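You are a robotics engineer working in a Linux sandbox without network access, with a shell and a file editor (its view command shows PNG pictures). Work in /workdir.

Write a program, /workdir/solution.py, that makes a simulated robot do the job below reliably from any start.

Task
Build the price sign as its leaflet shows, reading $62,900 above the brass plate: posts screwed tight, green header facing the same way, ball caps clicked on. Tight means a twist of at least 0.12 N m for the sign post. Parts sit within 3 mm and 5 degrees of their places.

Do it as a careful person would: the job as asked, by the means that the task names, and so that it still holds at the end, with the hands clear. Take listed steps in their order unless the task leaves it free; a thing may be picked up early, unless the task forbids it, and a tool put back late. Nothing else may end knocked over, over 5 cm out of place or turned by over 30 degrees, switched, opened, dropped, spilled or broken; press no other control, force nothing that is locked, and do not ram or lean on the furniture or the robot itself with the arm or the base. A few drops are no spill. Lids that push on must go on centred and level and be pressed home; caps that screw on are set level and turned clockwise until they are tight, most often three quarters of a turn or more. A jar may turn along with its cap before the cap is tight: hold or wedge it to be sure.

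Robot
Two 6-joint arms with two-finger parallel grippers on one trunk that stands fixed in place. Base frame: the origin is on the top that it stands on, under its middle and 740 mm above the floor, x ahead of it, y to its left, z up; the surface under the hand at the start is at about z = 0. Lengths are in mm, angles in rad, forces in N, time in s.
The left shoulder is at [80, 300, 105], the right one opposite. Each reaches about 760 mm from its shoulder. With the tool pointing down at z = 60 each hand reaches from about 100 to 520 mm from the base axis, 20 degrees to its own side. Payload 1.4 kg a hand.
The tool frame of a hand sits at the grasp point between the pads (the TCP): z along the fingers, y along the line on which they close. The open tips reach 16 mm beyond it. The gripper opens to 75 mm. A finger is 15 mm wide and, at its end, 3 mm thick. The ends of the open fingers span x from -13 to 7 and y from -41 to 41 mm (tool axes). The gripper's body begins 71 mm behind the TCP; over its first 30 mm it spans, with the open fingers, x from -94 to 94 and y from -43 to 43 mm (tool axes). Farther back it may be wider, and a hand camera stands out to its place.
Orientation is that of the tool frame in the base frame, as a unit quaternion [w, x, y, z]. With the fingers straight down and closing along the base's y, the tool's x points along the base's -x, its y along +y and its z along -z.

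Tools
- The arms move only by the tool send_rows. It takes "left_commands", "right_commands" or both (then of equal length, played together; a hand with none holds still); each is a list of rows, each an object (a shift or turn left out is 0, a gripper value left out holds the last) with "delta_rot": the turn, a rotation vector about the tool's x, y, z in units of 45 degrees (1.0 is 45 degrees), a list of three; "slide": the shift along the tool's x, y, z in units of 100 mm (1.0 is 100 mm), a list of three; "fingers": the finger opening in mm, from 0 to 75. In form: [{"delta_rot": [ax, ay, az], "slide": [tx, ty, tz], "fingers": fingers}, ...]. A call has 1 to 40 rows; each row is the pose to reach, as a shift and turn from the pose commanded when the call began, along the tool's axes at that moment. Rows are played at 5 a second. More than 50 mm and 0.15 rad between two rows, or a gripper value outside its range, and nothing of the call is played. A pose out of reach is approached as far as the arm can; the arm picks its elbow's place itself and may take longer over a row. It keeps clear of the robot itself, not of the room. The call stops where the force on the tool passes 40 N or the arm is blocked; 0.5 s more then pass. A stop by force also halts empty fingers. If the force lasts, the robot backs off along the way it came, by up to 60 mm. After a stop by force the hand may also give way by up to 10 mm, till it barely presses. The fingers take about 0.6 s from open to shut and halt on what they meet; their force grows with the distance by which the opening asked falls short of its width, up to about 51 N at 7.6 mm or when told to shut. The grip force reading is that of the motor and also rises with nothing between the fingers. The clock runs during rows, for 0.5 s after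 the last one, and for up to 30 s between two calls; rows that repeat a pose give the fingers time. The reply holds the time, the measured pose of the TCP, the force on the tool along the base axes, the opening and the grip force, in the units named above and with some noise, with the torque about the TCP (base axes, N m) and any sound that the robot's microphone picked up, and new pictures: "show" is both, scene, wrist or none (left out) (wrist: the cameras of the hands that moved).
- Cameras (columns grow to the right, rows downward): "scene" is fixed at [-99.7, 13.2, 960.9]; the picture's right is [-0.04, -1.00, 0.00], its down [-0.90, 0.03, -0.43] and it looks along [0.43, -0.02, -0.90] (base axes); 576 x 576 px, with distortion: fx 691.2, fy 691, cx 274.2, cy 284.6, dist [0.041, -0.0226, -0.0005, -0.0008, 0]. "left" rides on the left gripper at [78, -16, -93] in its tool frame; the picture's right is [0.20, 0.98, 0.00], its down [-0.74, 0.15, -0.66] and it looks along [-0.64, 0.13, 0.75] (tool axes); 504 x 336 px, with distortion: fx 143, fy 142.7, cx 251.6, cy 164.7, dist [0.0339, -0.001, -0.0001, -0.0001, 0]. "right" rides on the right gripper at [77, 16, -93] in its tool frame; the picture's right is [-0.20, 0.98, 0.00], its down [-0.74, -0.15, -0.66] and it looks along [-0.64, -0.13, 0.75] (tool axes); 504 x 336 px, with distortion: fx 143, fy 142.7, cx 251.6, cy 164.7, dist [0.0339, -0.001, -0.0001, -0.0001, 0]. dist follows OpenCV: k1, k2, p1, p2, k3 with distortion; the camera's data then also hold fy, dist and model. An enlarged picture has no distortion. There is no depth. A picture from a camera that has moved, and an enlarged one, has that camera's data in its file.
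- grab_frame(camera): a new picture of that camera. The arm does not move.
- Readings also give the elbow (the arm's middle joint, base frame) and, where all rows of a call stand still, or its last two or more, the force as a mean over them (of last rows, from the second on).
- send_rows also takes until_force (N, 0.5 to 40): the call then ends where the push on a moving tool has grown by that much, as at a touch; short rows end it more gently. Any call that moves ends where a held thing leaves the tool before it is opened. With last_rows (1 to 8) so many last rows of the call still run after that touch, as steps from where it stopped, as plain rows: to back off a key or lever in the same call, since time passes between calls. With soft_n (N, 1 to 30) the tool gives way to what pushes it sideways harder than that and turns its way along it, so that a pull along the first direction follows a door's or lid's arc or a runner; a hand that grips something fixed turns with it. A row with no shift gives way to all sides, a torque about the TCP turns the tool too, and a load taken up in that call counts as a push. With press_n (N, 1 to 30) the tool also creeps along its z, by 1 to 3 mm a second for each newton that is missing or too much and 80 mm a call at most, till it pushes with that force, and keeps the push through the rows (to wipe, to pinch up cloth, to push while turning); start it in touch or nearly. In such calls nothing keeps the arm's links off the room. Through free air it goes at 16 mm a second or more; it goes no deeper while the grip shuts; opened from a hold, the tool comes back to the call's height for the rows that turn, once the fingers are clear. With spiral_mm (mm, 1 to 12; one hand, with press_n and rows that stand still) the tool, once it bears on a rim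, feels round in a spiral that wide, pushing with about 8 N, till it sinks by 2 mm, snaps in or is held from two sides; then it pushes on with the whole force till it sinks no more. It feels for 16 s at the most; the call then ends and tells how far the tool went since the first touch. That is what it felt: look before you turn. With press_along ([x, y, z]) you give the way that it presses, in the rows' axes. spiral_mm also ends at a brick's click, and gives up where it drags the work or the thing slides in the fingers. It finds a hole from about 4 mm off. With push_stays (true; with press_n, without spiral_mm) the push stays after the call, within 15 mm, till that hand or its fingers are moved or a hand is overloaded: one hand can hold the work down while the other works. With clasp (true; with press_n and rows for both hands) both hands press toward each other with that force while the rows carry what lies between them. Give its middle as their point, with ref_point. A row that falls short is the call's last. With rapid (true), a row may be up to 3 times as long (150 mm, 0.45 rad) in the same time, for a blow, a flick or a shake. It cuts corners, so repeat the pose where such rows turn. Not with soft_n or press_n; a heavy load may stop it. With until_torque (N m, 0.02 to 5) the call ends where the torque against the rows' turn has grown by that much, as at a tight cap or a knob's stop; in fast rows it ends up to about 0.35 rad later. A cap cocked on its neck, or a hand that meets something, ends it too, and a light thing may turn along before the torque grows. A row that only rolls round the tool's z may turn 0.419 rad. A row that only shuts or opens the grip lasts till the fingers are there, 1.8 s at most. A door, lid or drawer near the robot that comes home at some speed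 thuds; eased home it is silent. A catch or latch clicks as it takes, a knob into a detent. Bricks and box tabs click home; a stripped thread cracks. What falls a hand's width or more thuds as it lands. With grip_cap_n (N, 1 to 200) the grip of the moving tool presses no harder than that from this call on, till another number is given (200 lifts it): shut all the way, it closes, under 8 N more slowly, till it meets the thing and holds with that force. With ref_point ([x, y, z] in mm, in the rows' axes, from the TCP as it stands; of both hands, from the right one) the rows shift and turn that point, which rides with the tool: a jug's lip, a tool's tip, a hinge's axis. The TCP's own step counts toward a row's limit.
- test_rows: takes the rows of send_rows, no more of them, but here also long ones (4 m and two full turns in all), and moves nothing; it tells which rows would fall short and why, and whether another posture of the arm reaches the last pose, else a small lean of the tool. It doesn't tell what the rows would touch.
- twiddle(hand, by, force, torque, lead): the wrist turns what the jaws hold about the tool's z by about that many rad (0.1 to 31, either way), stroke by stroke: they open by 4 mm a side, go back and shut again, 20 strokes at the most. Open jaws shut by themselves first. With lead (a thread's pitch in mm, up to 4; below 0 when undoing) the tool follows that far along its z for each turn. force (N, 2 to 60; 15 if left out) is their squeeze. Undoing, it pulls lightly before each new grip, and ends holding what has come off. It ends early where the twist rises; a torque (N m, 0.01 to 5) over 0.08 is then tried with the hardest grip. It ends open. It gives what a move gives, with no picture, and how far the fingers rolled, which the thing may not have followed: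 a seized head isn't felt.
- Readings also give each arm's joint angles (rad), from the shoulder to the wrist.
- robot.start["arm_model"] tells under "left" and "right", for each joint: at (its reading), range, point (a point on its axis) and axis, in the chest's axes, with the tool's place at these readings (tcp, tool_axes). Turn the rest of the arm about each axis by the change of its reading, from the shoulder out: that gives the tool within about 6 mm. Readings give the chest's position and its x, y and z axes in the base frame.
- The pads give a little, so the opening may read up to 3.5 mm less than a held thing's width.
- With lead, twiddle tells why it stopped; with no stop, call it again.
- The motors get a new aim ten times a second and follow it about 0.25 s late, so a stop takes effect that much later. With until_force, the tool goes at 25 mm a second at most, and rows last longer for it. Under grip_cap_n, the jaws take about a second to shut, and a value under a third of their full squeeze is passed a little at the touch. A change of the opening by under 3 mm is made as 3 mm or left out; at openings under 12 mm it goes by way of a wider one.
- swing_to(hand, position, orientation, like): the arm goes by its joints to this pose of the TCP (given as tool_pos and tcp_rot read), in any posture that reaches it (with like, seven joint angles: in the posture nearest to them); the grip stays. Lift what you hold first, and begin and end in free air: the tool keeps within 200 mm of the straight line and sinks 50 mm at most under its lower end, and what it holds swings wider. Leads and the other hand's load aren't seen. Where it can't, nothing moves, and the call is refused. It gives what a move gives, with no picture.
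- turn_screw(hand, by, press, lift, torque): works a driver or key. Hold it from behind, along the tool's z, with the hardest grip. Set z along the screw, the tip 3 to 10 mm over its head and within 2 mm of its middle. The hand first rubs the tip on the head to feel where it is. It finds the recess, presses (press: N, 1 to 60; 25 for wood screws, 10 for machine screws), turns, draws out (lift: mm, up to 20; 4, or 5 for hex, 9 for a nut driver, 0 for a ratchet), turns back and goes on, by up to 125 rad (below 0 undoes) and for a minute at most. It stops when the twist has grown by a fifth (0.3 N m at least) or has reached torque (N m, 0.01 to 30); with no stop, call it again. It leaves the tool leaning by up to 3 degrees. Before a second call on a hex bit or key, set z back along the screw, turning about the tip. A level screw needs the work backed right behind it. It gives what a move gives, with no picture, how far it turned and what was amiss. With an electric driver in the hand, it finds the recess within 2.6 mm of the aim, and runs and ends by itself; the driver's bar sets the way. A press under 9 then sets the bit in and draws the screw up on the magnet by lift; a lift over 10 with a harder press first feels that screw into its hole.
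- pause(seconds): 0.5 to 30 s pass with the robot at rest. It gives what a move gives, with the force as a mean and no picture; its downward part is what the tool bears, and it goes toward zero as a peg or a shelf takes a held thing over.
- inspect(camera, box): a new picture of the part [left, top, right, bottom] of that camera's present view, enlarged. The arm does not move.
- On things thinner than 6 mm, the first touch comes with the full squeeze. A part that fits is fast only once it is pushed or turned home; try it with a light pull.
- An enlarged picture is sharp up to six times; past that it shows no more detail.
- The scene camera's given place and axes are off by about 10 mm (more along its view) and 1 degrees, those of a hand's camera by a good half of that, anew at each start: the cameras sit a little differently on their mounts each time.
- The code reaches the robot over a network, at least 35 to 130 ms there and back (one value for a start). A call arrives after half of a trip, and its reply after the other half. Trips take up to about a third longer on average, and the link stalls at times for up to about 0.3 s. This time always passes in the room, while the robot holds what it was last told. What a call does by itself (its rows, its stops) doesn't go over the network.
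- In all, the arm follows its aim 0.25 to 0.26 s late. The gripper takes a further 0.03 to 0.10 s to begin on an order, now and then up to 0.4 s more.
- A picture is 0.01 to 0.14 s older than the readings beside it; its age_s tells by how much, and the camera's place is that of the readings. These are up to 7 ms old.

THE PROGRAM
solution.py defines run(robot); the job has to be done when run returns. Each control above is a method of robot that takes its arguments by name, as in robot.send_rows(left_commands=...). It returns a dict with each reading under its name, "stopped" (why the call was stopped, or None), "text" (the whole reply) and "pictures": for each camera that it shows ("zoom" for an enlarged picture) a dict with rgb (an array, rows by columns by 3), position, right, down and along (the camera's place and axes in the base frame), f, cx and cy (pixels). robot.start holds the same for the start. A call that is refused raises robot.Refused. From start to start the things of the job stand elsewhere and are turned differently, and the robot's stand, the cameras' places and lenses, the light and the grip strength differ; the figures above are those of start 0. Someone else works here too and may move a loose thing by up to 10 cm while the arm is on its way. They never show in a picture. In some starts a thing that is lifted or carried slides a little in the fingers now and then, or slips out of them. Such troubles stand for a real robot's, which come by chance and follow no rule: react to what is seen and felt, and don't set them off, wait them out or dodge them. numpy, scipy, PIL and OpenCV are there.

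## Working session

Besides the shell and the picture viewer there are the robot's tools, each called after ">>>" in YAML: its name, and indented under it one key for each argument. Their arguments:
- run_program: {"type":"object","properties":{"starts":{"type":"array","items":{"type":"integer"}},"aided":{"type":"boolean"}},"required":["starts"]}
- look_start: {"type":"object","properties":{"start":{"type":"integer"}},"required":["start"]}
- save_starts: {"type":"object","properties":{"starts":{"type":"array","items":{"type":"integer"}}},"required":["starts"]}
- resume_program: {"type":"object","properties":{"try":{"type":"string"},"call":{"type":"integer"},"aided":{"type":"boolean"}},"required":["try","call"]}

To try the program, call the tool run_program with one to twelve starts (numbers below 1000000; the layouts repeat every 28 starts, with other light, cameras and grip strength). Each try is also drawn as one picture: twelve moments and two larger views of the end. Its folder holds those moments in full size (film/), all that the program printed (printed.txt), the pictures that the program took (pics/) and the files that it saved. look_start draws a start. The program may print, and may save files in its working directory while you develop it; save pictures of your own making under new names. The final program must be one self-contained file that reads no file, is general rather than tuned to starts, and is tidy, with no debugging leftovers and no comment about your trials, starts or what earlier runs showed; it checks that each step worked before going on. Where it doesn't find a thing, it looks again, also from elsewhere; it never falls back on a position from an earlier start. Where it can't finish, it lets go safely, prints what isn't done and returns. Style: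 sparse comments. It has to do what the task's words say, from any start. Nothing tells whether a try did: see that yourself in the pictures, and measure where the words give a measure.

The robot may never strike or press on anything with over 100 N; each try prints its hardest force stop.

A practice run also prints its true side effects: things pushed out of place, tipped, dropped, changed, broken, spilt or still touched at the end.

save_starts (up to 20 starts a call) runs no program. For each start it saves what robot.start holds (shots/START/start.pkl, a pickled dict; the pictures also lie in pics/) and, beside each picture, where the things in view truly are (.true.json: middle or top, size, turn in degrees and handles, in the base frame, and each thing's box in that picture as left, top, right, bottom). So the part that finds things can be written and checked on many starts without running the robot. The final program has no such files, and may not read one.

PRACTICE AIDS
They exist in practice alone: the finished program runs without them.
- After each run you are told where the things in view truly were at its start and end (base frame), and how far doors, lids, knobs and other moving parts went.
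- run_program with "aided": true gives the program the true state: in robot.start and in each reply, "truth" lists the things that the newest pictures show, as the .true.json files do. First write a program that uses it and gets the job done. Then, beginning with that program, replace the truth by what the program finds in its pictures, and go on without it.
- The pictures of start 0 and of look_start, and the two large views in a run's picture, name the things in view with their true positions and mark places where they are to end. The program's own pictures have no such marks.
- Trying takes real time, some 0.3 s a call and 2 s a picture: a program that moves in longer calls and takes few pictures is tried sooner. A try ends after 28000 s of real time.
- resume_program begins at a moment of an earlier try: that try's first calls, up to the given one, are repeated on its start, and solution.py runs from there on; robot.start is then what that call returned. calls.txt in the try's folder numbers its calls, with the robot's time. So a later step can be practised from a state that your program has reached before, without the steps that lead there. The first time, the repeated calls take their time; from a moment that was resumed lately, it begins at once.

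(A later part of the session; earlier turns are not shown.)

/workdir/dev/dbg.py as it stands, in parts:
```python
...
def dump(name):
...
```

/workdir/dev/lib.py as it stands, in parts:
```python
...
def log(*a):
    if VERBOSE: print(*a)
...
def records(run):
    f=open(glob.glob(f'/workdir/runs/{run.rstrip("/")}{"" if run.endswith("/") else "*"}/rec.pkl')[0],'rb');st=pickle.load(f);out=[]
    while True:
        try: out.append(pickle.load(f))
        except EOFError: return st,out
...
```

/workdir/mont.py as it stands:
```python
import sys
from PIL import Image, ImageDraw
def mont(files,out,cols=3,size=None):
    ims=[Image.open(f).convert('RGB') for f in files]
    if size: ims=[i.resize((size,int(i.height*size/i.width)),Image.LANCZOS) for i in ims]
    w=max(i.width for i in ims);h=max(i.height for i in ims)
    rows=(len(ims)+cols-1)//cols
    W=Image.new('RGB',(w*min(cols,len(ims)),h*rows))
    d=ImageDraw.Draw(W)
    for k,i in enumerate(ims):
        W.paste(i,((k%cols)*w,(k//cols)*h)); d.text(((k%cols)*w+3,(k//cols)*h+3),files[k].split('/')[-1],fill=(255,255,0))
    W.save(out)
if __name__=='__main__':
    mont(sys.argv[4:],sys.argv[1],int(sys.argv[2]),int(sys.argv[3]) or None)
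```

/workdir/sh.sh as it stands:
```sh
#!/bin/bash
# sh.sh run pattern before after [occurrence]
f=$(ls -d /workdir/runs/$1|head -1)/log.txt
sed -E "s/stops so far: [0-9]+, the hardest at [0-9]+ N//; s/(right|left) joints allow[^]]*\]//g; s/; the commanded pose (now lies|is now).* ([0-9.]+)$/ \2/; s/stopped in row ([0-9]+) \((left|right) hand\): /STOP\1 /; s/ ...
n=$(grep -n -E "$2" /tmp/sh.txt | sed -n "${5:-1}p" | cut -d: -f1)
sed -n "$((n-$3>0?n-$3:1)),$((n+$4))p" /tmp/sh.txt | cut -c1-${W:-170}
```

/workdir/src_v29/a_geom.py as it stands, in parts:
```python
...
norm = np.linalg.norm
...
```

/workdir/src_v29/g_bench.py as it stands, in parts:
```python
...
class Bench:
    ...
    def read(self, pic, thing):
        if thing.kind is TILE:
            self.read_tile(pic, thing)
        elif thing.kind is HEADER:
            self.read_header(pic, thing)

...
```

```bash
cd /workdir; grep -h "SLIDE" runs/029_*/log.txt | cut -c1-100; grep -c SLIDE runs/029_*/log.txt; SKIP="snap|err|saw" ./sh.sh 029_start232 "TROUBLE the post would" 200 0 | grep -v " right [0-9]*r\| left [0-9]*r\|press" | cut -c1-200 | tail -75
```

```text
  SLIDE header 15 [0.61 0.54 0.58 0.7 ]
  SLIDE tile 15 [0.27 0.35 0.35 0.41]
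  SLIDE tile 5 [0.85 0.91 0.83 0.75]
  SLIDE header 5 [0.85 0.91 0.88 0.79]
  SLIDE tile 5 [0.86 0.87 0.71 0.72]
runs/029_start226/log.txt:0
runs/029_start230/log.txt:0
runs/029_start232/log.txt:0
runs/029_start235/log.txt:1
runs/029_start238/log.txt:1
runs/029_start243/log.txt:2
runs/029_start247/log.txt:0
runs/029_start249/log.txt:1
 right 13 rows {until_torque: 0.2} at [ 266.8 -269.1 97.1] F [-1. 1. 1.2] gap 19.8 540.4
 STROKE 0.42 False 103.0
 right 3 rows {grip_cap_n: 12} at [ 266.7 -269. 97.2] F [-1.1 0.2 -0.2] gap 20.4 541.6
 right 9 rows {until_torque: 0.1} at [ 267.5 -267.6 97.2] F [2.8 0.9 0.8] gap 20.4 544.1
 SPIN 2.33
 #468 test_rows right hand would fall short: row 27, 28, 29, 30, 31, 32, 33, 34 (row 27: joint 6 at its end ; short by 2.0 mm and 2.932 rad; another posture of the arm re
 right 3 rows {grip_cap_n: 200} at [ 266.8 -268.8 97.2] F [ 2.8 -0.4 2.1] gap 19.8 550.7
 POSTZ 1.65
 right 13 rows {until_torque: 0.2} at [ 266.6 -269.2 97. ] F [-1.1 -0.5 0.7] gap 19.8 554.0
 STROKE 0.41 False 103.0
 right 3 rows {grip_cap_n: 12} at [ 266.5 -269.4 97. ] F [1.5 1.7 1. ] gap 20.4 555.2
 right 9 rows {until_torque: 0.1} at [ 267.2 -267. 96.7] F [0.3 0.4 0.3] gap 20.4 STOP9 the torque grew by the amount asked 558.3
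 SPIN 2.25
 #479 test_rows right hand would fall short: row 27, 28, 29, 30, 31, 32, 33, 34 (row 27: joint 6 at its end ; short by 2.0 mm and 2.827 rad; another posture of the arm re
 right 3 rows {grip_cap_n: 200} at [ 266.7 -268.3 97.1] F [-1. -1.2 -0.1] gap 19.8 564.8
 POSTZ 1.08
 #484 test_rows right hand would fall short: row 27 (row 27: joint 6 at its end ; short by 1.0 mm and 1.868 rad; another posture of the arm reaches the last pose)
 right 13 rows {until_torque: 0.2} at [ 267.3 -268.9 97. ] F [-1.3 0.6 1.2] gap 19.8 STOP3 the torque grew by the amount asked 566.3
 STROKE 0.05 True 102.9
 right 13 rows {until_torque: 0.2} at [ 267.3 -268.9 97. ] F [-0.3 1.1 0. ] gap 19.8 STOP3 the torque grew by the amount asked 567.8
 STROKE 0.05 True 102.9
 FINAL [-0.01 -0.03 1.05 -0. -0. 0. ]
STEP right post
 #493 test_rows left hand would fall short: row 19 (row 19: joint 4, 6 at its end ; short by 19.0 mm and 3.246 rad; another posture of the arm reaches the last pose)
 #494 test_rows left hand would fall short: row 19 (row 19: joint 4 at its end ; short by 18.0 mm and 3.421 rad; another posture of the arm reaches the last pose)
 #495 test_rows left hand would fall short: row 19 (row 19: joint 4 at its end ; short by 18.0 mm and 3.421 rad; another posture of the arm reaches the last pose)
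 #496 test_rows left hand would fall short: row 19 (row 19: joint 4 at its end ; short by 20.0 mm and 3.683 rad; another posture of the arm reaches the last pose)
PICK post left 0 [285.3 234.8 0. ]
 left 20 rows {show: wrist} at [285.1 233.4 121.6] F [-0.7 0.3 1. ] gap 42.3 583.2
 left 7 rows {until_force: 15} at [285.3 234.8 66.5] F [-0.2 -0.8 1.5] gap 42.3 587.3
 left 3 rows {grip_cap_n: 200} at [284. 234.7 64.9] F [ 0.9 -0.7 2.1] gap 19.8 589.7
PUT post left [194.1 47.7 26.8]
 left 24 rows {show: wrist} at [193.1 51.4 118.8] F [ 0.3 1.7 -0.6] gap 19.8 597.8
 noslide post 0 [0.87 0.65 0.54 0.27]
 left 2 rows {until_force: 20} at [192.4 47.4 111.3] F [-1.3 1.5 -2.1] gap 19.8 600.6
 left 2 rows {until_force: 20} at [193. 46.7 107.9] F [0.1 0.8 0.2] gap 19.8 601.8
 left 8 rows {until_force: 6} at [192.8 46.6 103.9] F [-1.8 1.3 0. ] gap 19.8 STOP4 force 603.4
 left [-0.97 -1.64 12.58 0.05] [ 0.9 -1.7 0. ]
 left [-1.21 -2.5 12.22 0.17] [ 1.1 -2.5 0. ]
 left [-1.59 -0.97 12.16 0.16] [ 1.6 -1. 0. ]
 left [-0.37 -1.01 12.08 0.49] [ 0.3 -1. 0. ]
 left [1.12 0.21 4.17 0.05] [-1.1 0.3 -0. ]
 left 4 rows {until_force: 8} at [195. 48.2 95.7] F [-1.7 2.7 -0.5] gap 19.8 STOP3 force 621.8
 left [1.26 0.38 4.35 0.05] [-1.2 0.4 -0. ]
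 left 3 rows {grip_cap_n: 12} at [195. 48.2 95.8] F [-0.5 0.9 0.1] gap 20.4 623.0
 left 11 rows {until_torque: 0.1} at [189.1 46.2 100.8] F [ 1.6 -5.3 -8.5] gap 20.7 627.9
 SPIN -2.75
 RETRIED post 0.94 [0.51, 0.94] 3.8
 RETRIED plinth 1.0 [0.39, 1.0, 1.0, 1.0] 12.0
 left [ 3. 0.21 10.8 -173.72] [ 3. 0.1 -0.1]
 left [ 3. 0.21 10.8 -173.72] [ 3. 0.1 -0.1]
 noslide post 0 [0.67 0.44 0.35 0.32]
 RETRIED post 0.85 [0.52, 0.85] 3.4
 RETRIED plinth 0.56 [0.56, 0.68, 0.68, 0.68] 0.4
 left 27 rows {until_force: 20} at [188.4 48.7 112.2] F [ 2.5 -2.2 -0.6] gap 20.4 637.4
 RETRIED post 0.4 [0.12, 0.4, 0.39, 0.39, 0.4, 0.4, 0.4, 0.4, 0.4, 0.39] 0.0
 RETRIED plinth 0.81 [0.07, 0.81, 0.81, 0.81] 6.8
 left 2 rows {until_force: 20} at [188.6 51.9 107.3] F [ 1.8 -3. 7.2] gap 20.4 639.9
 RETRIED post 0.4 [0.12, 0.41, 0.39, 0.4, 0.4, 0.4, 0.38, 0.41, 0.4, 0.41] 0.0
 RETRIED plinth 0.75 [0.32, 0.75] 1.2
 left 9 rows {until_force: 6} at [183.6 51.9 104.2] F [-1.8 1.4 -1.6] gap 20.4 STOP5 force 642.9
 left [-8.57 2.98 14.81 0.31] [8.6 2.8 0.6]
 left [-15.39 2.41 12.52 0.4 ] [15.4 2.2 1.2]
 left [-5.92 0.78 -1.77 0.66] [5.9 0.7 0.3]
 left 2 rows {until_force: 8} at [183.7 49.8 87.1] F [ 1.7 -2.1 5.5] gap 20.4 658.7
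 left [-6.98 0.57 -2.36 0.34] [7. 0.5 0.2]
 left 3 rows {grip_cap_n: 12} at [183.6 49.9 87.1] F [ 1.5 -1.3 4.4] gap 20.4 659.9
 left 11 rows {until_torque: 0.1} at [190.1 55.6 87.6] F [-0.6 2.3 0.7] gap 20.4 STOP6 the torque grew by the amount asked 662.5
 SPIN -1.05
 RETRIED post 0.07 [0.07, 0.11, 0.1, 0.1, 0.12, 0.1, 0.6, 0.12, 0.1, 0.62] 0.0
 left [ -0.03 11.64 -1.24 -67.22] [10.8 4.2 1.1]
 left [ -0.03 11.64 -1.24 -67.22] [10.8 4.2 1.1]
 noslide post 0 [0.14 0.06 0.09 0.03]
 RETRIED post 0.12 [0.12, 0.2, 0.2, 0.19, 0.2, 0.18, 0.18, 0.18, 0.18, 0.18] 0.0
TROUBLE the post would not go into its place #1
```

View /workdir/runs/029_start232/film.png

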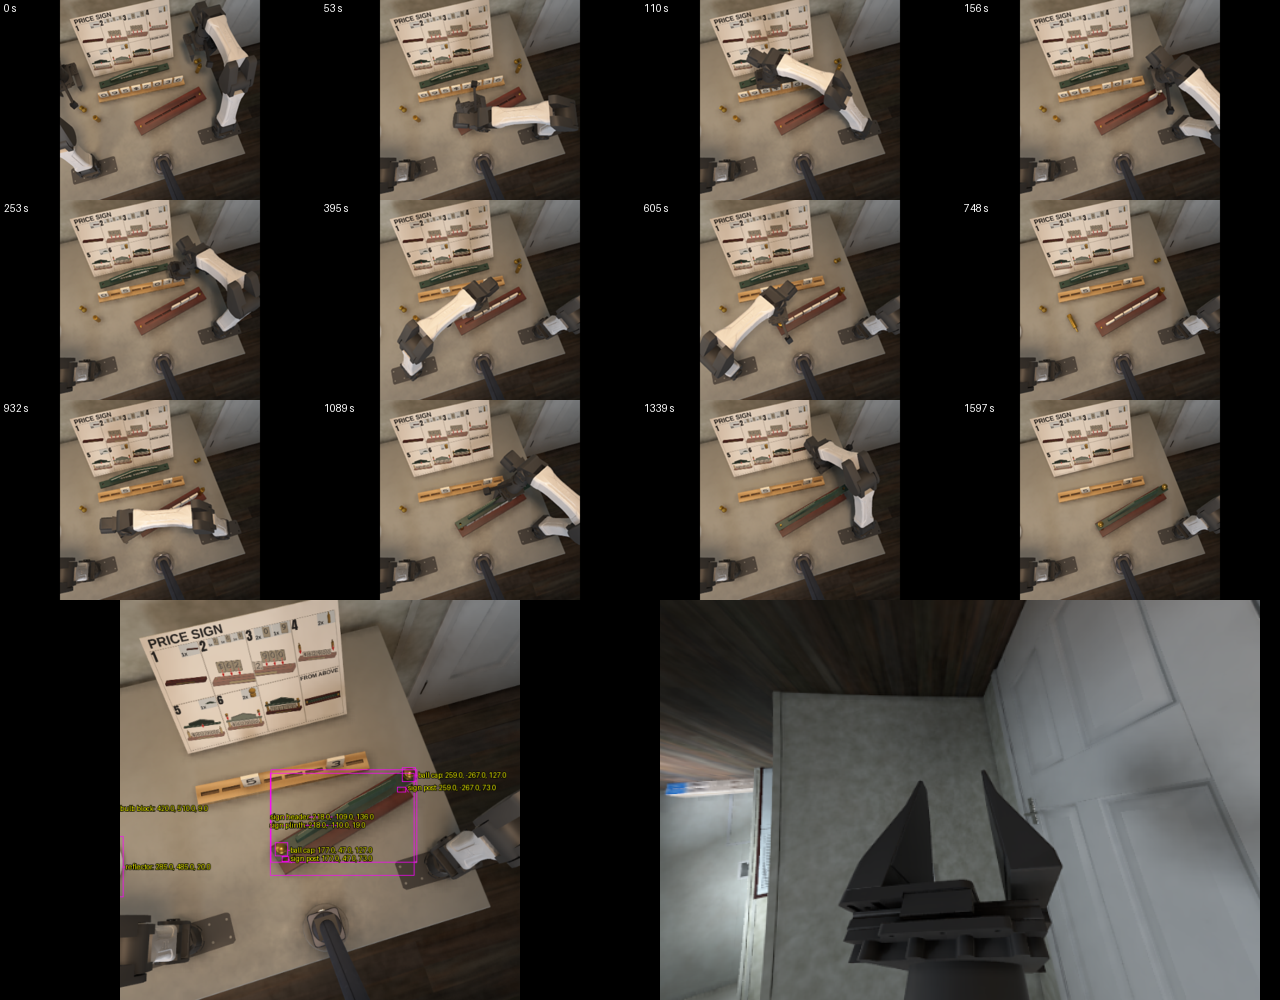

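```bash
cd /workdir && export OMP_NUM_THREADS=1 OPENBLAS_NUM_THREADS=1 && cat > /tmp/t1.py <<'E'
exec(open('/workdir/dev/lib.py').read())
start,rec=records('029_start232')
print(start['arm_model']['left']['range'])
for i,(n,k,r) in enumerate(rec):
    if n=='send_rows' and 620<r['clock']<632 or n=='test_rows' and 500<i<560:
        rows=k.get('left_commands')
        print(i+1,n,len(rows),np.round(np.array(rows[-1]['delta_rot'])*np.pi/4,2),{a:b for a,b in k.items() if 'commands' not in a},r.get('left_joint angles'),r.get('clock'),[l for l in r['text'].split('\n') if not l.startswith(('left_','right_','clock','chest'))])
E
python3 /tmp/t1.py | cut -c1-420; grep -h "SPIN -" runs/02[5-9]_*/log.txt | sort | uniq -c
```

```text
[[-2.58309, 3.01942], [-1.53589, 2.05949], [0.0, 0.0], [0.03491, 3.05433], [-1.53589, 1.53589], [0.03491, 3.10669], [-2.05949, 2.05949]]
509 test_rows 20 [-0.08  0.01 -0.15] {} None None ['every row is in reach']
510 test_rows 20 [-0.08  0.01 -0.15] {} None None ['every row is in reach']
511 test_rows 20 [-0.08  0.01 -0.15] {} None None ['every row is in reach']
512 test_rows 20 [ 0.03 -0.08 -0.13] {} None None ['every row is in reach']
534 send_rows 1 [ 0.    0.01 -0.  ] {} [0.897, 0.211, 0.0, 1.724, 1.333, 1.503, 0.791] 620.7 ["left joints allow a turn about the tool's z of: [2.967, -1.222]"]
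535 send_rows 4 [ 0. -0.  0.] {'until_force': 8} [0.895, 0.208, 0.0, 1.726, 1.332, 1.503, 0.791] 621.8 ["left joints allow a turn about the tool's z of: [2.967, -1.222]", "stopped in row 3 (left hand): the force on the tool changed by as much as was asked; the commanded pose now lies on the row's line, as far along as the tool got"]
536 send_rows 3 [0. 0. 0.] {'grip_cap_n': 12} [0.895, 0.208, 0.0, 1.726, 1.332, 1.503, 0.789] 623.0 ["left joints allow a turn about the tool's z of: [2.967, -1.222]"]
537 test_rows 25 [0. 0. 3.] {} None None ['every row is in reach']
538 send_rows 11 [0. 0. 3.] {'until_torque': 0.1} [1.145, 0.026, 0.0, 1.897, 1.318, 1.45, -1.962] 627.9 ["left joints allow a turn about the tool's z of: [0.0, -4.189]"]
540 send_rows 3 [ 0.  0. -0.] {} [1.155, 0.021, 0.0, 1.84, 1.37, 1.45, -1.962] 630.4 ["left joints allow a turn about the tool's z of: [0.0, -4.189]"]
      1   SPIN -0.36
      1   SPIN -0.48
      1   SPIN -0.95
      1   SPIN -1.01
      2   SPIN -1.05
      1   SPIN -1.24
      1   SPIN -1.31
      1   SPIN -1.74
      2   SPIN -1.83
      1   SPIN -1.85
      1   SPIN -1.86
      3   SPIN -1.87
      1   SPIN -1.89
      1   SPIN -1.94
      3   SPIN -1.96
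      3   SPIN -1.97
      1   SPIN -1.98
      1   SPIN -2.05
      1   SPIN -2.14
      1   SPIN -2.16
      2   SPIN -2.21
      2   SPIN -2.22
      1   SPIN -2.25
      2   SPIN -2.26
      4   SPIN -2.27
      2   SPIN -2.29
      3   SPIN -2.3
      3   SPIN -2.31
      1   SPIN -2.32
      3   SPIN -2.34
      2   SPIN -2.35
      2   SPIN -2.36
      4   SPIN -2.37
      4   SPIN -2.38
      4   SPIN -2.4
      2   SPIN -2.41
      1   SPIN -2.44
      1   SPIN -2.45
      2   SPIN -2.46
      2   SPIN -2.47
      3   SPIN -2.48
      2   SPIN -2.49
      2   SPIN -2.5
      3   SPIN -2.51
      1   SPIN -2.52
      1   SPIN -2.53
      2   SPIN -2.54
      1   SPIN -2.55
      1   SPIN -2.56
      1   SPIN -2.57
      1   SPIN -2.59
      1   SPIN -2.61
      1   SPIN -2.62
      2   SPIN -2.63
      2   SPIN -2.64
      3   SPIN -2.68
      1   SPIN -2.7
      3   SPIN -2.71
      1   SPIN -2.72
      1   SPIN -2.73
      4   SPIN -2.74
      5   SPIN -2.75
      4   SPIN -2.77
      2   SPIN -2.78
      2   SPIN -2.79
      2   SPIN -2.81
      1   SPIN -2.82
      1   SPIN -2.87
      1   SPIN -2.88
      1   SPIN -2.9
```

```bash
cd /workdir && export OMP_NUM_THREADS=1 OPENBLAS_NUM_THREADS=1 && cat > dev/e7.py <<'E'
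exec(open('/workdir/dev/lib.py').read())
out=[]
for d in sorted(glob.glob('/workdir/runs/02[89]_*')):
    start,rec=records(d.split('/')[-1]);last=start
    for i,(n,k,r) in enumerate(rec):
        if n!='send_rows' or isinstance(r,str): continue
        a='left' if 'left_commands' in k else 'right';rows=k[a+'_commands'];v=np.array(rows[-1]['delta_rot'])*np.pi/4
        if len(rows)>1 and norm(rows[-1]['slide'])<1e-9 and norm(v[:2])<1e-9 and abs(v[2])>.6:
            e=np.array(r[a+'_tool_pos'])-last[a+'_tool_pos'];q=np.array(r[a+'_joint angles']);rg=np.array(start['arm_model'][a]['range'])
            m=np.minimum(q-rg[:,0],rg[:,1]-q);m[2]=9
            out.append((norm(e),d[-3:],i,a[0],round(v[2],2),e.round(1),m.argmin(),m.min().round(3),m[6].round(3),k.get('until_torque'),bool(r['stopped']),r[a+'_wrist_force']))
        last=r
pickle.dump(out,open('/tmp/e7.pkl','wb'))
for o in sorted(out,key=lambda o:-o[0])[:28]: print(round(o[0],1),*o[1:])
E=np.array([(o[0],o[8]) for o in out])
for lo,hi in((0,.1),(.1,.12),(.12,.15),(.15,.2),(.2,.3),(.3,9)):
    s=(E[:,1]>=lo)&(E[:,1]<hi);print(lo,hi,s.sum(),s.any() and np.percentile(E[s,0],[50,90,100]))
E
python3 dev/e7.py
```

```text
13.5 232 562 l 3.12 [11.8  6.4 -1.2] 4 0.173 1.867 0.1 True [-0.6, 2.3, 0.7]
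12.0 235 630 l 3.12 [ -2.1 -11.7  -1.3] 4 0.278 0.945 0.1 False [1.8, -3.0, -8.4]
9.2 218 337 l 3.12 [7.9 4.1 2.3] 4 0.222 0.865 0.1 False [3.1, 0.1, 4.2]
8.5 249 654 l -3.12 [ 3.5 -7.6  1.2] 4 0.255 1.3 None False [2.2, -0.4, 0.1]
8.0 230 534 r -3.12 [-5.1  5.2 -3.4] 4 0.328 1.359 None False [1.8, 1.0, 0.9]
7.7 235 641 l 3.12 [-2.2 -7.4 -0.1] 4 0.237 0.46 0.1 False [0.5, -3.2, 5.4]
7.7 249 643 l -3.12 [ 3.4 -6.7  1.6] 4 0.255 1.291 None False [1.3, -0.5, 1.2]
7.5 218 348 l 3.12 [7.1 1.9 1.7] 4 0.182 0.38 0.1 False [3.9, 1.3, -0.1]
7.2 249 629 l 3.12 [-2.9  6.4 -1.5] 4 0.18 0.415 0.1 False [2.7, 2.0, -0.4]
7.1 230 542 r 2.64 [ 6.1 -2.5  2.7] 6 0.261 0.261 0.1 True [-0.9, 0.0, -0.2]
6.7 249 640 l 2.88 [-3.6  5.6 -0.6] 4 0.147 0.169 0.1 False [-0.5, 2.7, -6.3]
6.5 205 1259 r 3.12 [-2.5 -5.2 -3.1] 4 0.34 0.822 0.1 False [2.0, -0.1, -0.9]
6.5 220 474 r -0.84 [ 5.5  3.4 -0.6] 4 0.269 2.057 None False [2.6, 1.7, 7.5]
6.4 230 531 r 2.64 [ 5.  -3.2  2.5] 6 0.069 0.069 0.1 False [-1.8, -3.8, 10.0]
6.4 235 652 l 3.0 [ 0.9 -5.9  2.4] 6 0.027 0.027 0.1 False [-2.1, -6.3, 8.4]
6.4 226 493 r 3.12 [-5.4 -3.1 -1.5] 4 0.292 0.72 0.1 False [-1.0, -0.4, -0.2]
6.4 232 537 l 3.0 [-2.1 -4.1 -4.4] 6 0.097 0.097 0.1 False [1.6, -5.3, -8.5]
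6.4 249 651 l 2.64 [-1.7  6.1 -0.6] 4 0.138 0.169 0.1 False [-0.2, 0.3, -8.3]
6.2 199 521 r -3.12 [-4.6 -3.2 -2.6] 4 0.36 1.24 None False [0.0, 0.4, 0.0]
6.1 230 520 r 2.88 [ 3.2 -4.3  2.9] 6 0.09 0.09 0.1 False [0.2, -0.9, 9.4]
6.0 216 492 r 3.12 [-5.6  2.2 -0.4] 4 0.269 0.851 0.1 False [0.0, 2.8, 0.3]
6.0 196 476 r 3.12 [5.3 2.7 0.6] 4 0.23 0.246 0.1 False [1.8, 1.8, -0.4]
6.0 235 663 l 2.52 [-0.4 -5.4  2.5] 6 0.122 0.122 0.1 False [-2.0, -5.0, 8.5]
5.9 230 509 r 3.12 [ 3.1 -4.5  2.3] 4 0.272 0.378 0.1 False [0.6, -4.1, 6.4]
5.9 235 605 l 2.28 [-3.6 -4.7  0.1] 6 0.136 0.136 0.1 False [-3.0, -3.2, 9.8]
5.8 196 465 r 3.12 [4.1 4.  0.7] 4 0.271 0.741 0.1 False [-0.6, 1.1, 0.3]
5.7 249 593 l 2.28 [-2.8  4.9 -0.8] 4 0.164 0.211 0.1 False [1.7, 2.1, -5.7]
5.7 199 337 l 3.12 [-2.1  5.2 -1. ] 4 0.183 0.377 0.1 False [-0.3, -0.4, -0.7]
0 0.1 56 [2.78 5.21 6.44]
0.1 0.12 15 [2.86 4.21 4.78]
0.12 0.15 31 [2.45 4.56 5.96]
0.15 0.2 40 [2.73 4.46 6.68]
0.2 0.3 32 [2.75 4.95 7.12]
0.3 9 232 [ 2.05  5.1  13.48]
```

```bash
cd /workdir && export OMP_NUM_THREADS=1 OPENBLAS_NUM_THREADS=1 && cat > dev/e7.py <<'E'
exec(open('/workdir/dev/lib.py').read())
out=[]
for d in sorted(glob.glob('/workdir/runs/'+sys.argv[1])):
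    start,rec=records(d.split('/')[-1]);last=start
    L=[np.array(m.split(),float) for m in re.findall(r'^  (?:left|right) \d+ rows .*? at \[([^\]]*)\]',open(d+'/log.txt').read(),re.M)];j=-1;rows_=[]
    for i,(n,k,r) in enumerate(rec):
        if n!='send_rows' or isinstance(r,str): continue
        j+=1
        a='left' if 'left_commands' in k else 'right';rows=k[a+'_commands'];v=np.array(rows[-1]['delta_rot'])*np.pi/4
        if len(rows)>4 and norm(rows[-1]['slide'])<.2 and norm(v[:2])<.2 and abs(v[2])>2 and (k.get('until_torque') or rows[0].get('fingers')==32):
            e=np.array(r[a+'_tool_pos'])-last[a+'_tool_pos']
            rows_.append((a,k.get('until_torque') or 0,*e,*(L[j]-L[j-1]),*r[a+'_wrist_force']))
        last=r
    for a in('left','right'):
        for tq in(0,.1):
            x=np.array([r[2:] for r in rows_ if r[0]==a and r[1]==tq])
            if len(x): m=np.median(x,0);print(d[-3:],a[0],'grip' if tq else 'free',len(x),'read',m[:3].round(1),'true',m[3:6].round(1),'F',m[6:].round(1));out.append((tq,*m))
o=np.array(out)
for tq in(0,.1):
    x=o[o[:,0]==tq,1:];print(tq,'rms read',np.sqrt((x[:,:3]**2).mean(0)),'true',np.sqrt((x[:,3:6]**2).mean(0)),'F',np.sqrt((x[:,6:]**2).mean(0)))
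E
python3 dev/e7.py '029_*'
```

```text
226 l free 6 read [ 1.6 -1.7  0.2] true [-3.7  1.4 -0.4] F [ 1.5 -1.3  0.4]
226 l grip 6 read [-1.2  3.5 -0.3] true [ 2.6 -0.1 -0.5] F [ 2.   0.1 -0.4]
226 r free 6 read [1.2 1.5 0.5] true [-4.6 -0.5 -1.2] F [1.4 1.8 0.6]
226 r grip 6 read [-3.7 -1.  -1.5] true [ 2.  -0.6  0. ] F [-0.4  0.6 -0.6]
230 l free 5 read [-0.7 -1.1  1.1] true [-0.7  0.8 -0.5] F [ 2.  -2.5  0.6]
230 l grip 6 read [ 2.3  1.  -1.2] true [ 1.5 -0.6  0.1] F [ 2.2 -3.4  0.4]
230 r free 6 read [ 0.2  1.8 -0.5] true [ 3.2 -4.9  2.1] F [1.2 0.3 0.8]
230 r grip 6 read [ 3.2 -3.9  2.4] true [ 1.   3.5 -1.3] F [-0.2 -2.4  7.9]
232 l grip 2 read [ 4.9  1.2 -2.8] true [0.3 1.9 2.8] F [ 0.5 -1.5 -3.9]
232 r free 12 read [ 0.1 -0.6  0.1] true [ 1.  -0.1 -0.1] F [1.  3.2 0.8]
232 r grip 12 read [ 0.4  0.9 -0.4] true [-0.4  0.2 -0.3] F [0.6 1.  0.4]
235 l free 5 read [1.1 2.3 0.6] true [-4.6 -7.9  1.9] F [1.7 0.1 0.4]
235 l grip 6 read [-1.3 -5.6  1.2] true [ 4.4  2.9 -1.3] F [-0.8 -3.2  6.9]
235 r free 7 read [ 0.3  0.9 -0.8] true [-3.6 -2.  -0.5] F [0.9 1.4 0.5]
235 r grip 6 read [-3.8 -2.1  0.4] true [ 0.7 -0.3 -0.4] F [1.6 0.8 3.1]
238 l free 6 read [ 1.  -0.4  0.4] true [-3.3  2.8 -1.9] F [ 1.5 -1.4  0.7]
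238 l grip 6 read [-0.4  1.9 -0.7] true [ 3.1 -1.5  0.3] F [ 2.2 -1.6  0.5]
238 r free 6 read [ 1.2 -1.2 -0.4] true [-0.5  1.8  2.4] F [0.3 0.4 0.6]
238 r grip 6 read [-1.7  3.8  1. ] true [ 0.1  0.6 -1. ] F [-0.2  1.   2.2]
243 l free 7 read [ 3.  -0.8  0.3] true [ 2.9  0.9 -2.1] F [1.1 0.  0.1]
243 l grip 6 read [-3.2  0.3 -1.4] true [-3.1 -0.3  1. ] F [ 1.8 -0.1 -1. ]
243 r free 5 read [ 0.1 -1.7 -0.5] true [-0.2  0.5 -0.1] F [0.6 2.3 0.2]
243 r grip 6 read [-0.3  2.6 -1. ] true [-0.1  0.2 -0.6] F [0.8 1.2 0.4]
247 l free 7 read [ 3.6 -0.9  1. ] true [ 1.4  0.4 -1.3] F [ 1.  -0.8  0.5]
247 l grip 6 read [-3.2  1.  -1.1] true [-1.5  0.1  0.6] F [ 0.7  0.1 -1. ]
247 r free 6 read [-1.8 -0.3 -0.2] true [2.6 0.  1.3] F [1.2 2.2 0.5]
247 r grip 6 read [2.7 2.4 1.6] true [-1.8  2.2 -1. ] F [1.8 0.8 4.7]
249 l free 6 read [ 2.2 -3.7  0.9] true [ 1.7  2.8 -1.4] F [ 0.9 -0.5  0.9]
249 l grip 6 read [-2.5  5.4 -0.8] true [-3.7 -2.5  2. ] F [ 0.8  2.  -3.2]
249 r free 6 read [0.2 2.  0.6] true [ 0.6 -3.   0.1] F [0.4 1.5 0.7]
249 r grip 6 read [-1.6 -2.5  0.1] true [-0.6  1.5 -0.5] F [-0.  -0.   0.5]
0 rms read [1.6  1.61 0.6 ] true [2.74 2.85 1.4 ] F [1.19 1.61 0.59]
0.1 rms read [2.61 2.9  1.32] true [2.14 1.6  1.09] F [1.25 1.61 3.31]
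```

```bash
cd /workdir && ./sh.sh 029_start232 "PUT post left" 3 130 | grep -E "snap|saw|RETR|SPIN|left \[" | head -60 | cut -c1-120
```

```text
PUT post left [194.1 47.7 26.8]
 saw {post: 0.9, plinth: 0.82, rack: 0.82, header: 0.67, cap: 0.92}
 snap 128 left
 saw {post: 0.9, plinth: 0.97, rack: 0.77}
 snap 129 left
 saw {post: 0.95, plinth: 0.96, rack: 0.73}
 snap 130 left
 saw {post: 0.95, plinth: 1.0, rack: 0.71}
 snap 131 left
 left [-0.97 -1.64 12.58 0.05] [ 0.9 -1.7 0. ]
 left [-1.21 -2.5 12.22 0.17] [ 1.1 -2.5 0. ]
 left [-1.59 -0.97 12.16 0.16] [ 1.6 -1. 0. ]
 left [-0.37 -1.01 12.08 0.49] [ 0.3 -1. 0. ]
 left [1.12 0.21 4.17 0.05] [-1.1 0.3 -0. ]
 left [1.26 0.38 4.35 0.05] [-1.2 0.4 -0. ]
 SPIN -2.75
 saw {post: 0.51, plinth: 0.36}
 snap 132 left
 saw {}
 snap 133 left
 RETRIED post 0.94 [0.51, 0.94] 3.8
 RETRIED plinth 1.0 [0.39, 1.0, 1.0, 1.0] 12.0
 snap 134 left
 left [ 3. 0.21 10.8 -173.72] [ 3. 0.1 -0.1]
 left [ 3. 0.21 10.8 -173.72] [ 3. 0.1 -0.1]
 saw {post: 0.51, plinth: 0.45}
 snap 135 left
 saw {}
 snap 136 left
 RETRIED post 0.85 [0.52, 0.85] 3.4
 RETRIED plinth 0.56 [0.56, 0.68, 0.68, 0.68] 0.4
 snap 137 left
 saw {post: 0.13, plinth: 0.07, rack: 0.64}
 saw {post: 0.12, rack: 0.62}
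 snap 138 left
 snap 139 left
 RETRIED post 0.4 [0.12, 0.4, 0.39, 0.39, 0.4, 0.4, 0.4, 0.4, 0.4, 0.39] 0.0
 RETRIED plinth 0.81 [0.07, 0.81, 0.81, 0.81] 6.8
 snap 140 left
 saw {post: 0.13, plinth: 0.32, rack: 0.61}
 saw {plinth: 0.32, rack: 0.61}
 snap 141 left
 snap 142 left
 RETRIED post 0.4 [0.12, 0.41, 0.39, 0.4, 0.4, 0.4, 0.38, 0.41, 0.4, 0.41] 0.0
 RETRIED plinth 0.75 [0.32, 0.75] 1.2
 snap 143 left
 left [-8.57 2.98 14.81 0.31] [8.6 2.8 0.6]
 left [-15.39 2.41 12.52 0.4 ] [15.4 2.2 1.2]
 left [-5.92 0.78 -1.77 0.66] [5.9 0.7 0.3]
 left [-6.98 0.57 -2.36 0.34] [7. 0.5 0.2]
 SPIN -1.05
 saw {post: 0.07, plinth: 0.84, rack: 0.88}
 saw {plinth: 0.85, rack: 0.88}
 snap 144 left
 saw {plinth: 0.85, rack: 0.88}
 snap 145 left
 RETRIED post 0.07 [0.07, 0.11, 0.1, 0.1, 0.12, 0.1, 0.6, 0.12, 0.1, 0.62] 0.0
 snap 146 left
 left [ -0.03 11.64 -1.24 -67.22] [10.8 4.2 1.1]
 left [ -0.03 11.64 -1.24 -67.22] [10.8 4.2 1.1]
```

```bash
cd /workdir && python3 mont.py v/a.png 3 500 runs/029_start232/s{131,134,137,140,143,146}.jpg
```

```text
(no output)
```

View /workdir/v/a.png

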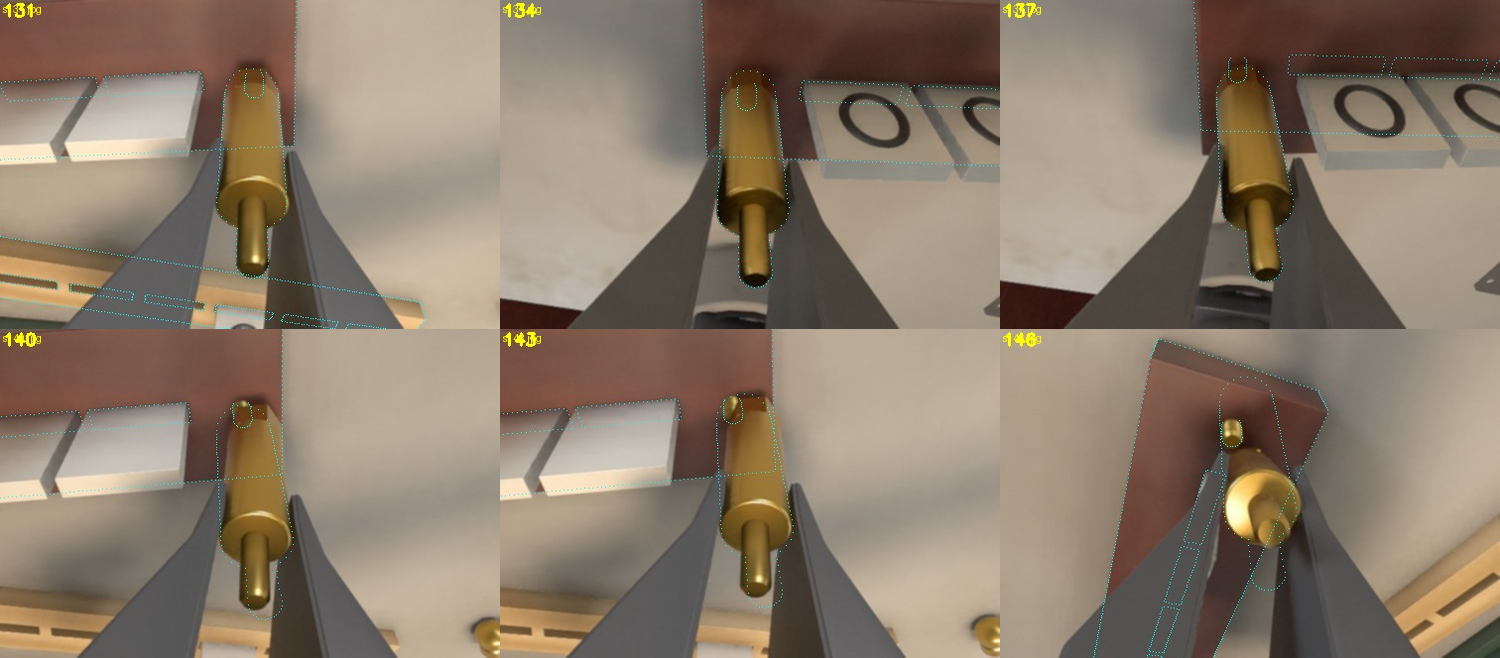

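```bash
cd /workdir && SKIP="err|press" ./sh.sh 029_start238 "PUT tile" 14 75 | grep -v " left [0-9]*r" | cut -c1-170; echo ......; SKIP="err|press|saw" ./sh.sh 029_start238 "TROUBLE the left arm fell" 30 3 | cut -c1-200
```

```text
 left 14 rows {show: wrist} at [335.2 33.7 97.5] F [-2.9 2.2 -1.2] gap 29.9 112.8
 saw {tile: 0.71, plinth: 0.92, rack: 0.86, header: 0.83, cap: 0.55}
 snap 22 left
 saw {tile: 0.69, plinth: 1.0, rack: 0.96}
 snap 23 left
 left 5 rows {until_force: 15} at [336.5 34.4 65.3] F [ 0.1 -1.1 1.2] gap 29.9 116.2
 saw {tile: 0.35, rack: 0.97}
 snap 24 left
 left 3 rows {grip_cap_n: 200} at [334.2 35.6 62.7] F [ 2.7 -2.3 0.9] gap 8.4 118.7
PUT tile left [207.6 58.4 12.5]
 left 11 rows {show: wrist} at [208.2 60.9 100.5] F [ 1.3 -1.6 0.7] gap 8.4 125.5
 saw {tile: 0.88, plinth: 0.83, rack: 0.89, header: 0.98, post: 0.26}
 saw {tile: 0.88, plinth: 0.84, rack: 0.89, header: 0.99}
 snap 25 left
 noslide tile 0 [0.91 0.68 0.64 0.29]
 saw {tile: 0.89, plinth: 0.84, rack: 1.0}
 snap 26 left
 left 2 rows {until_force: 20} at [207.3 59.9 92. ] F [-0.5 2.1 0.2] gap 9.3 128.6
 saw {tile: 0.12, plinth: 0.72, rack: 1.0}
 saw {plinth: 0.72, rack: 1.0}
 snap 27 left
 saw {plinth: 0.72, rack: 1.0}
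 snap 28 left
 RETRIED tile 0.12 [0.12, 0.13, 0.12, 0.12, 0.13, 0.13, 0.13, 0.13, 0.12, 0.13] 0.0
 snap 29 left
 left 2 rows {until_force: 20} at [207.9 60.4 90.8] F [-2.1 0.4 12.4] gap 7.0 130.7
 saw {tile: 0.16, plinth: 0.44, rack: 0.96}
 saw {plinth: 0.44, rack: 0.96}
 snap 30 left
 snap 31 left
 RETRIED tile 0.16 [0.16, 0.13, 0.22, 0.16, 0.14, 0.2, 0.14, 0.14, 0.14, 0.17] 0.0
 RETRIED plinth 0.77 [0.42, 0.77, 0.77, 0.77] 3.0
 snap 32 left
 left 10 rows {until_force: 6} at [207.9 60.3 91.6] F [-1.9 2.2 1. ] gap 7.0 STOP2 force 133.4
 left [ 0.09 -1.79 21.62 -0.14] [-1.8 0.3 -0. ]
 left [-1.42 -2.64 21.71 -0.38] [-2.8 -1. -0.1]
 left [ 0.17 -2.04 21.67 -0.22] [-2. 0.5 -0. ]
 left [ 0.13 -1.72 21.59 -0.2 ] [-1.7 0.4 -0. ]
 left [-0.21 -1.71 21.67 0.13] [-1.7 0. -0. ]
 left [ 0.23 -1.7 21.47 -0.36] [-1.6 0.5 -0. ]
 left [ 0.27 -1.14 21.83 -0.44] [-1.1 0.4 -0. ]
 left [-0.4 -1.72 22.2 -0.51] [-1.8 -0.1 -0. ]
 left [ 0.4 -1.07 21.84 -0.44] [-1. 0.6 -0. ]
 left [ 0.04 -0.44 21.82 -0.19] [-0.4 0.1 -0. ]
 left [-0.66 -1.09 21.74 -0.52] [-1.2 -0.5 -0. ]
......
 left 17r at [426.2 319.9 264.5] F [-1.7 -0.3 -3.7] gap 7.0 346.0
 left 16r at [184.2 625.1 259.6] F [0.8 2.5 2.6] gap 7.0 349.8
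 right 21 rows {show: wrist} at [ 157.1 -132.4 212. ] F [ 1.1 -0.4 0.9] gap 55.1 355.0
 snap 55 right
 right 8 rows {show: wrist} at [305.8 -22.3 163.5] F [-2.3 -1.8 -0.9] gap 55.1 357.8
 snap 56 right
 right 5 rows {show: wrist} at [228.8 -56.3 116. ] F [1.1 1.6 1.6] gap 55.1 360.1
 snap 57 right
SIGNS [0, 9, 5, $, 2, 0, 3, 6] heading
STEP tile 1
 way 4 1 relays; 1 worked out
 right 13r at [ 373.7 -357.9 218.4] F [ 2.1 -0.6 1.3] gap 55.1 365.5
 right 13r at [ 177.8 -622.4 261.4] F [ 2.1 -2. 1.8] gap 55.1 368.7
PUT tile left [334.9 34.2 5. ]
 left 16r at [320.5 276.4 244.9] F [ 1.5 -0.5 0.7] gap 7.0 374.5
 left 16 rows {show: wrist} at [308.9 27.8 91.7] F [0. 1.6 0.4] gap 7.0 378.3
 snap 58 left
 snap 59 left
 RETRIED tile 0.3 [0.3, 0.33, 0.33, 0.33, 0.33, 0.33, 0.33, 0.33, 0.33, 0.33] 0.0
 snap 60 left
 left 1r at [309.4 30.9 87.5] F [ 2.1 -3.1 1.1] gap 7.0 380.4
 left 3r at [323.4 36.1 89.8] F [-5.9 2.6 -2. ] gap 7.0 381.6
 SLIDE tile 15 [0.27 0.35 0.35 0.41]
 snap 61 left
 snap 62 left
 RETRIED tile 0.89 [0.47, 0.85, 0.85, 0.75, 0.83, 0.86, 0.75, 0.85, 0.89, 0.85] 10.7
 RETRIED rack 0.92 [0.03, 0.92, 0.92, 0.92] 18.1
 snap 63 left
 #263 send_rows left hand OOR: row 2 (row 2: joint 4 at its end ; short by 8.0 mm and 0.052 rad) 
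 left 3 rows {until_force: 20} at [353.2 26.4 96.4] F [-2.9 4. -1.9] gap 7.0 384.3
TROUBLE the left arm fell short #2
 #264 pause 
 left 3r at [349.4 29.8 130.1] F [ 0.5 0.4 -1.2] gap 7.0 387.1
 way 7 1 relays; 3 worked out
```

```bash
cd /workdir && SKIP="err|press" ./sh.sh 029_start247 "TROUBLE the tile did" 62 25 | cut -c1-170
```

```text
 rel [ 0.78 0.05 -0.18 0. 0.01 0. ]
 left [-0.06 0.78 -0.18 0.02] [-0.8 0. -0. ]
 right 3r at [219.2 -76.6 71.9] F [-0.4 0. 0.6] gap 30.4 164.6
 right 3r at [219. -76.4 105.2] F [-0.1 -0.4 -1.2] gap 30.4 165.9
 saw {tile: 0.95, plinth: 0.86, rack: 0.78}
 snap 43 right
 FINAL [ 0.01 0.16 0.17 0. -0. 0. ]
STEP tile 2
 way 8 1 relays; 1 worked out
 #121 test_rows right hand would fall short: row 20 (row 20: joint 6 at its end ; short by 6.0 mm and 1.955 rad; another posture of the arm reaches the last pose)
 #122 test_rows right hand would fall short: row 20 (row 20: joint 6 at its end ; short by 6.0 mm and 1.955 rad; another posture of the arm reaches the last pose)
 #123 test_rows right hand would fall short: row 20 (row 20: joint 6 at its end ; short by 6.0 mm and 1.902 rad; another posture of the arm reaches the last pose)
 #124 test_rows right hand would fall short: row 20 (row 20: joint 6 at its end ; short by 6.0 mm and 1.955 rad; another posture of the arm reaches the last pose)
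PICK tile 6 right 2 [ 334.3 -144.1 5.2]
 right 18r at [ 246.8 -103.7 164.8] F [1.8 1.5 1.9] gap 30.4 172.8
 right 18 rows {show: wrist} at [ 332.7 -143.4 100. ] F [0.6 0.5 1.1] gap 30.4 177.1
 saw {tile: 1.0, plinth: 0.83, rack: 0.96, header: 0.85, post: 0.98, cap: 0.57}
 snap 44 right
 right 1r at [ 335.2 -144.3 99. ] F [-1.7 0.3 -1.5] gap 30.4 178.2
 saw {tile: 0.79, plinth: 1.0, rack: 1.0}
 snap 45 right
 right 5 rows {until_force: 15} at [ 335.1 -144.9 64.6] F [-1.4 1. 1. ] gap 30.4 180.6
 saw {tile: 0.81, plinth: 1.0, rack: 0.97}
 snap 46 right
 right 1r at [ 334.1 -144.2 64.7] F [ 0.1 0.2 -1.3] gap 30.4 181.8
 right 3 rows {grip_cap_n: 200} at [ 333.5 -143.1 65.3] F [ 1.3 0.4 -0.3] gap 8.5 183.2
 right 4r at [ 334.3 -142.4 92.8] F [-0.7 -0.8 -2.1] gap 8.5 184.7
 right 3r at [ 310. -141.7 95.1] F [ 2.8 -0.7 0.4] gap 8.5 185.9
 way 7 1 relays; 1 worked out
 #135 test_rows right hand would fall short: row 20 (row 20: joint 6 at its end ; short by 7.0 mm and 3.787 rad; another posture of the arm reaches the last pose)
 #136 test_rows right hand would fall short: row 20 (row 20: joint 6 at its end ; short by 7.0 mm and 3.787 rad; another posture of the arm reaches the last pose)
 #137 test_rows right hand would fall short: row 20 (row 20: joint 6 at its end ; short by 7.0 mm and 3.787 rad; another posture of the arm reaches the last pose)
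 #138 test_rows right hand would fall short: row 20 (row 20: joint 6 at its end ; short by 7.0 mm and 3.787 rad; another posture of the arm reaches the last pose)
PUT tile right [120. -30. 0.]
 right 19r at [ 260.8 -167.4 192.5] F [-0.9 -1.2 -1.4] gap 8.5 195.0
 right 20 rows {show: wrist} at [120.1 -35. 76.1] F [-0.2 -0.9 0.3] gap 8.3 199.7
 saw {tile: 0.88, plinth: 0.87, rack: 0.87, header: 0.71, post: 0.91}
 snap 47 right
 right 1r at [119.7 -30.4 76.5] F [-1.2 -3.3 -0.6] gap 8.5 200.8
 noslide tile 0 [0.87 0.83 0.79 0.74]
 saw {tile: 0.79, plinth: 0.97}
 snap 48 right
 right 2 rows {until_force: 20} at [119.5 -31.7 68.6] F [-0.5 0.2 0.5] gap 8.5 202.4
 saw {tile: 0.86, plinth: 0.98}
 snap 49 right
 right 2 rows {until_force: 20} at [119.5 -31.1 63.5] F [ 0. 1.7 -0.3] gap 8.5 203.7
 saw {tile: 0.89, plinth: 0.93}
 snap 50 right
 right 4r at [119.2 -29.4 61.1] F [1. 4.9 9.3] gap 8.5 205.4
 right 2r at [119.2 -29.4 60.7] F [ 0.8 2.5 11.4] gap 8.5 206.5
 right 1r at [118.6 -31.9 61.7] F [ 0.1 -2.5 0.3] gap 8.5 207.3
 left [-2.07 -2.35 1.39 0.42] [2.3 2.1 0.6]
 saw {tile: 0.89, plinth: 0.28}
 snap 51 right
 rel [-2.85 2.62 1.19 0.01 0.01 0.01]
 right 3r at [118.4 -31.6 61.4] F [-0.2 -3.5 -0.4] gap 30.4 209.1
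 right 3r at [118.5 -30.9 92.5] F [ 0. 0.1 -0.8] gap 30.4 210.3
 saw {tile: 0.21, plinth: 0.86}
 snap 52 right
 snap 53 right
 RETRIED tile 0.22 [0.22, 0.54, 0.49, 0.59] 0.0
 snap 54 right
TROUBLE the tile did not stay where it was set down #1
 #154 pause 
 right 3r at [118.4 -30.1 129. ] F [ 1. 1.1 -0.3] gap 30.4 213.9
 right 15r at [ 382.2 -308. 187.3] F [-1.9 0. -2.3] gap 30.4 217.7
 right 14r at [ 179.7 -625.7 260.2] F [ 0.2 1.3 -2.1] gap 30.4 221.2
slid plinth [-0. 0. 0.]
 snap 55 scene
slid rack [0. 0. 0.]
 snap 56 scene
slid header [ 0. -0. 0.]
 snap 57 scene
 snap 58 scene
 snap 59 scene
 snap 60 scene
 snap 61 scene
small tile 0 0.29 0 [0.05] [144. -35. 33.] [0. 0. 1.] True
small tile 1 0.29 0 [0.29] [144. -35. 33.] [0. 0. 1.] True
small tile 0 1.0 0 [0.95] [146. -35. 4.] [0. 1. 0.] True
small tile 1 1.0 0 [0.97] [146. -36. -3.] [-0.04 1. -0.01] True
small tile 0 0.34 0 [0.2] [143. -34. 21.] [-1. 0. 0.] True
small tile 1 0.34 0 [0.39] [143. -34. 21.] [-1. 0. 0.] True
 snap 62 scene
 glyph [(0.19, 0), (0.17, 8), (0.17, $)]
 glyph [(0.18, $), (0.16, 6), (0.16, 4)]
 taper -0.39042282
 #168 test_rows right hand would fall short: row 15, 16, 17, 18, 19, 20 (row 15: joint 4 at its end ; short by 20.0 mm and 3.421 rad; another posture of the arm reaches t
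```

```bash
cd /workdir && python3 mont.py v/a.png 4 420 runs/029_start238/s{025,026,027,030,058,060,061,063}.jpg runs/029_start247/s{050,051,052,062}.jpg
```

```text
(no output)
```

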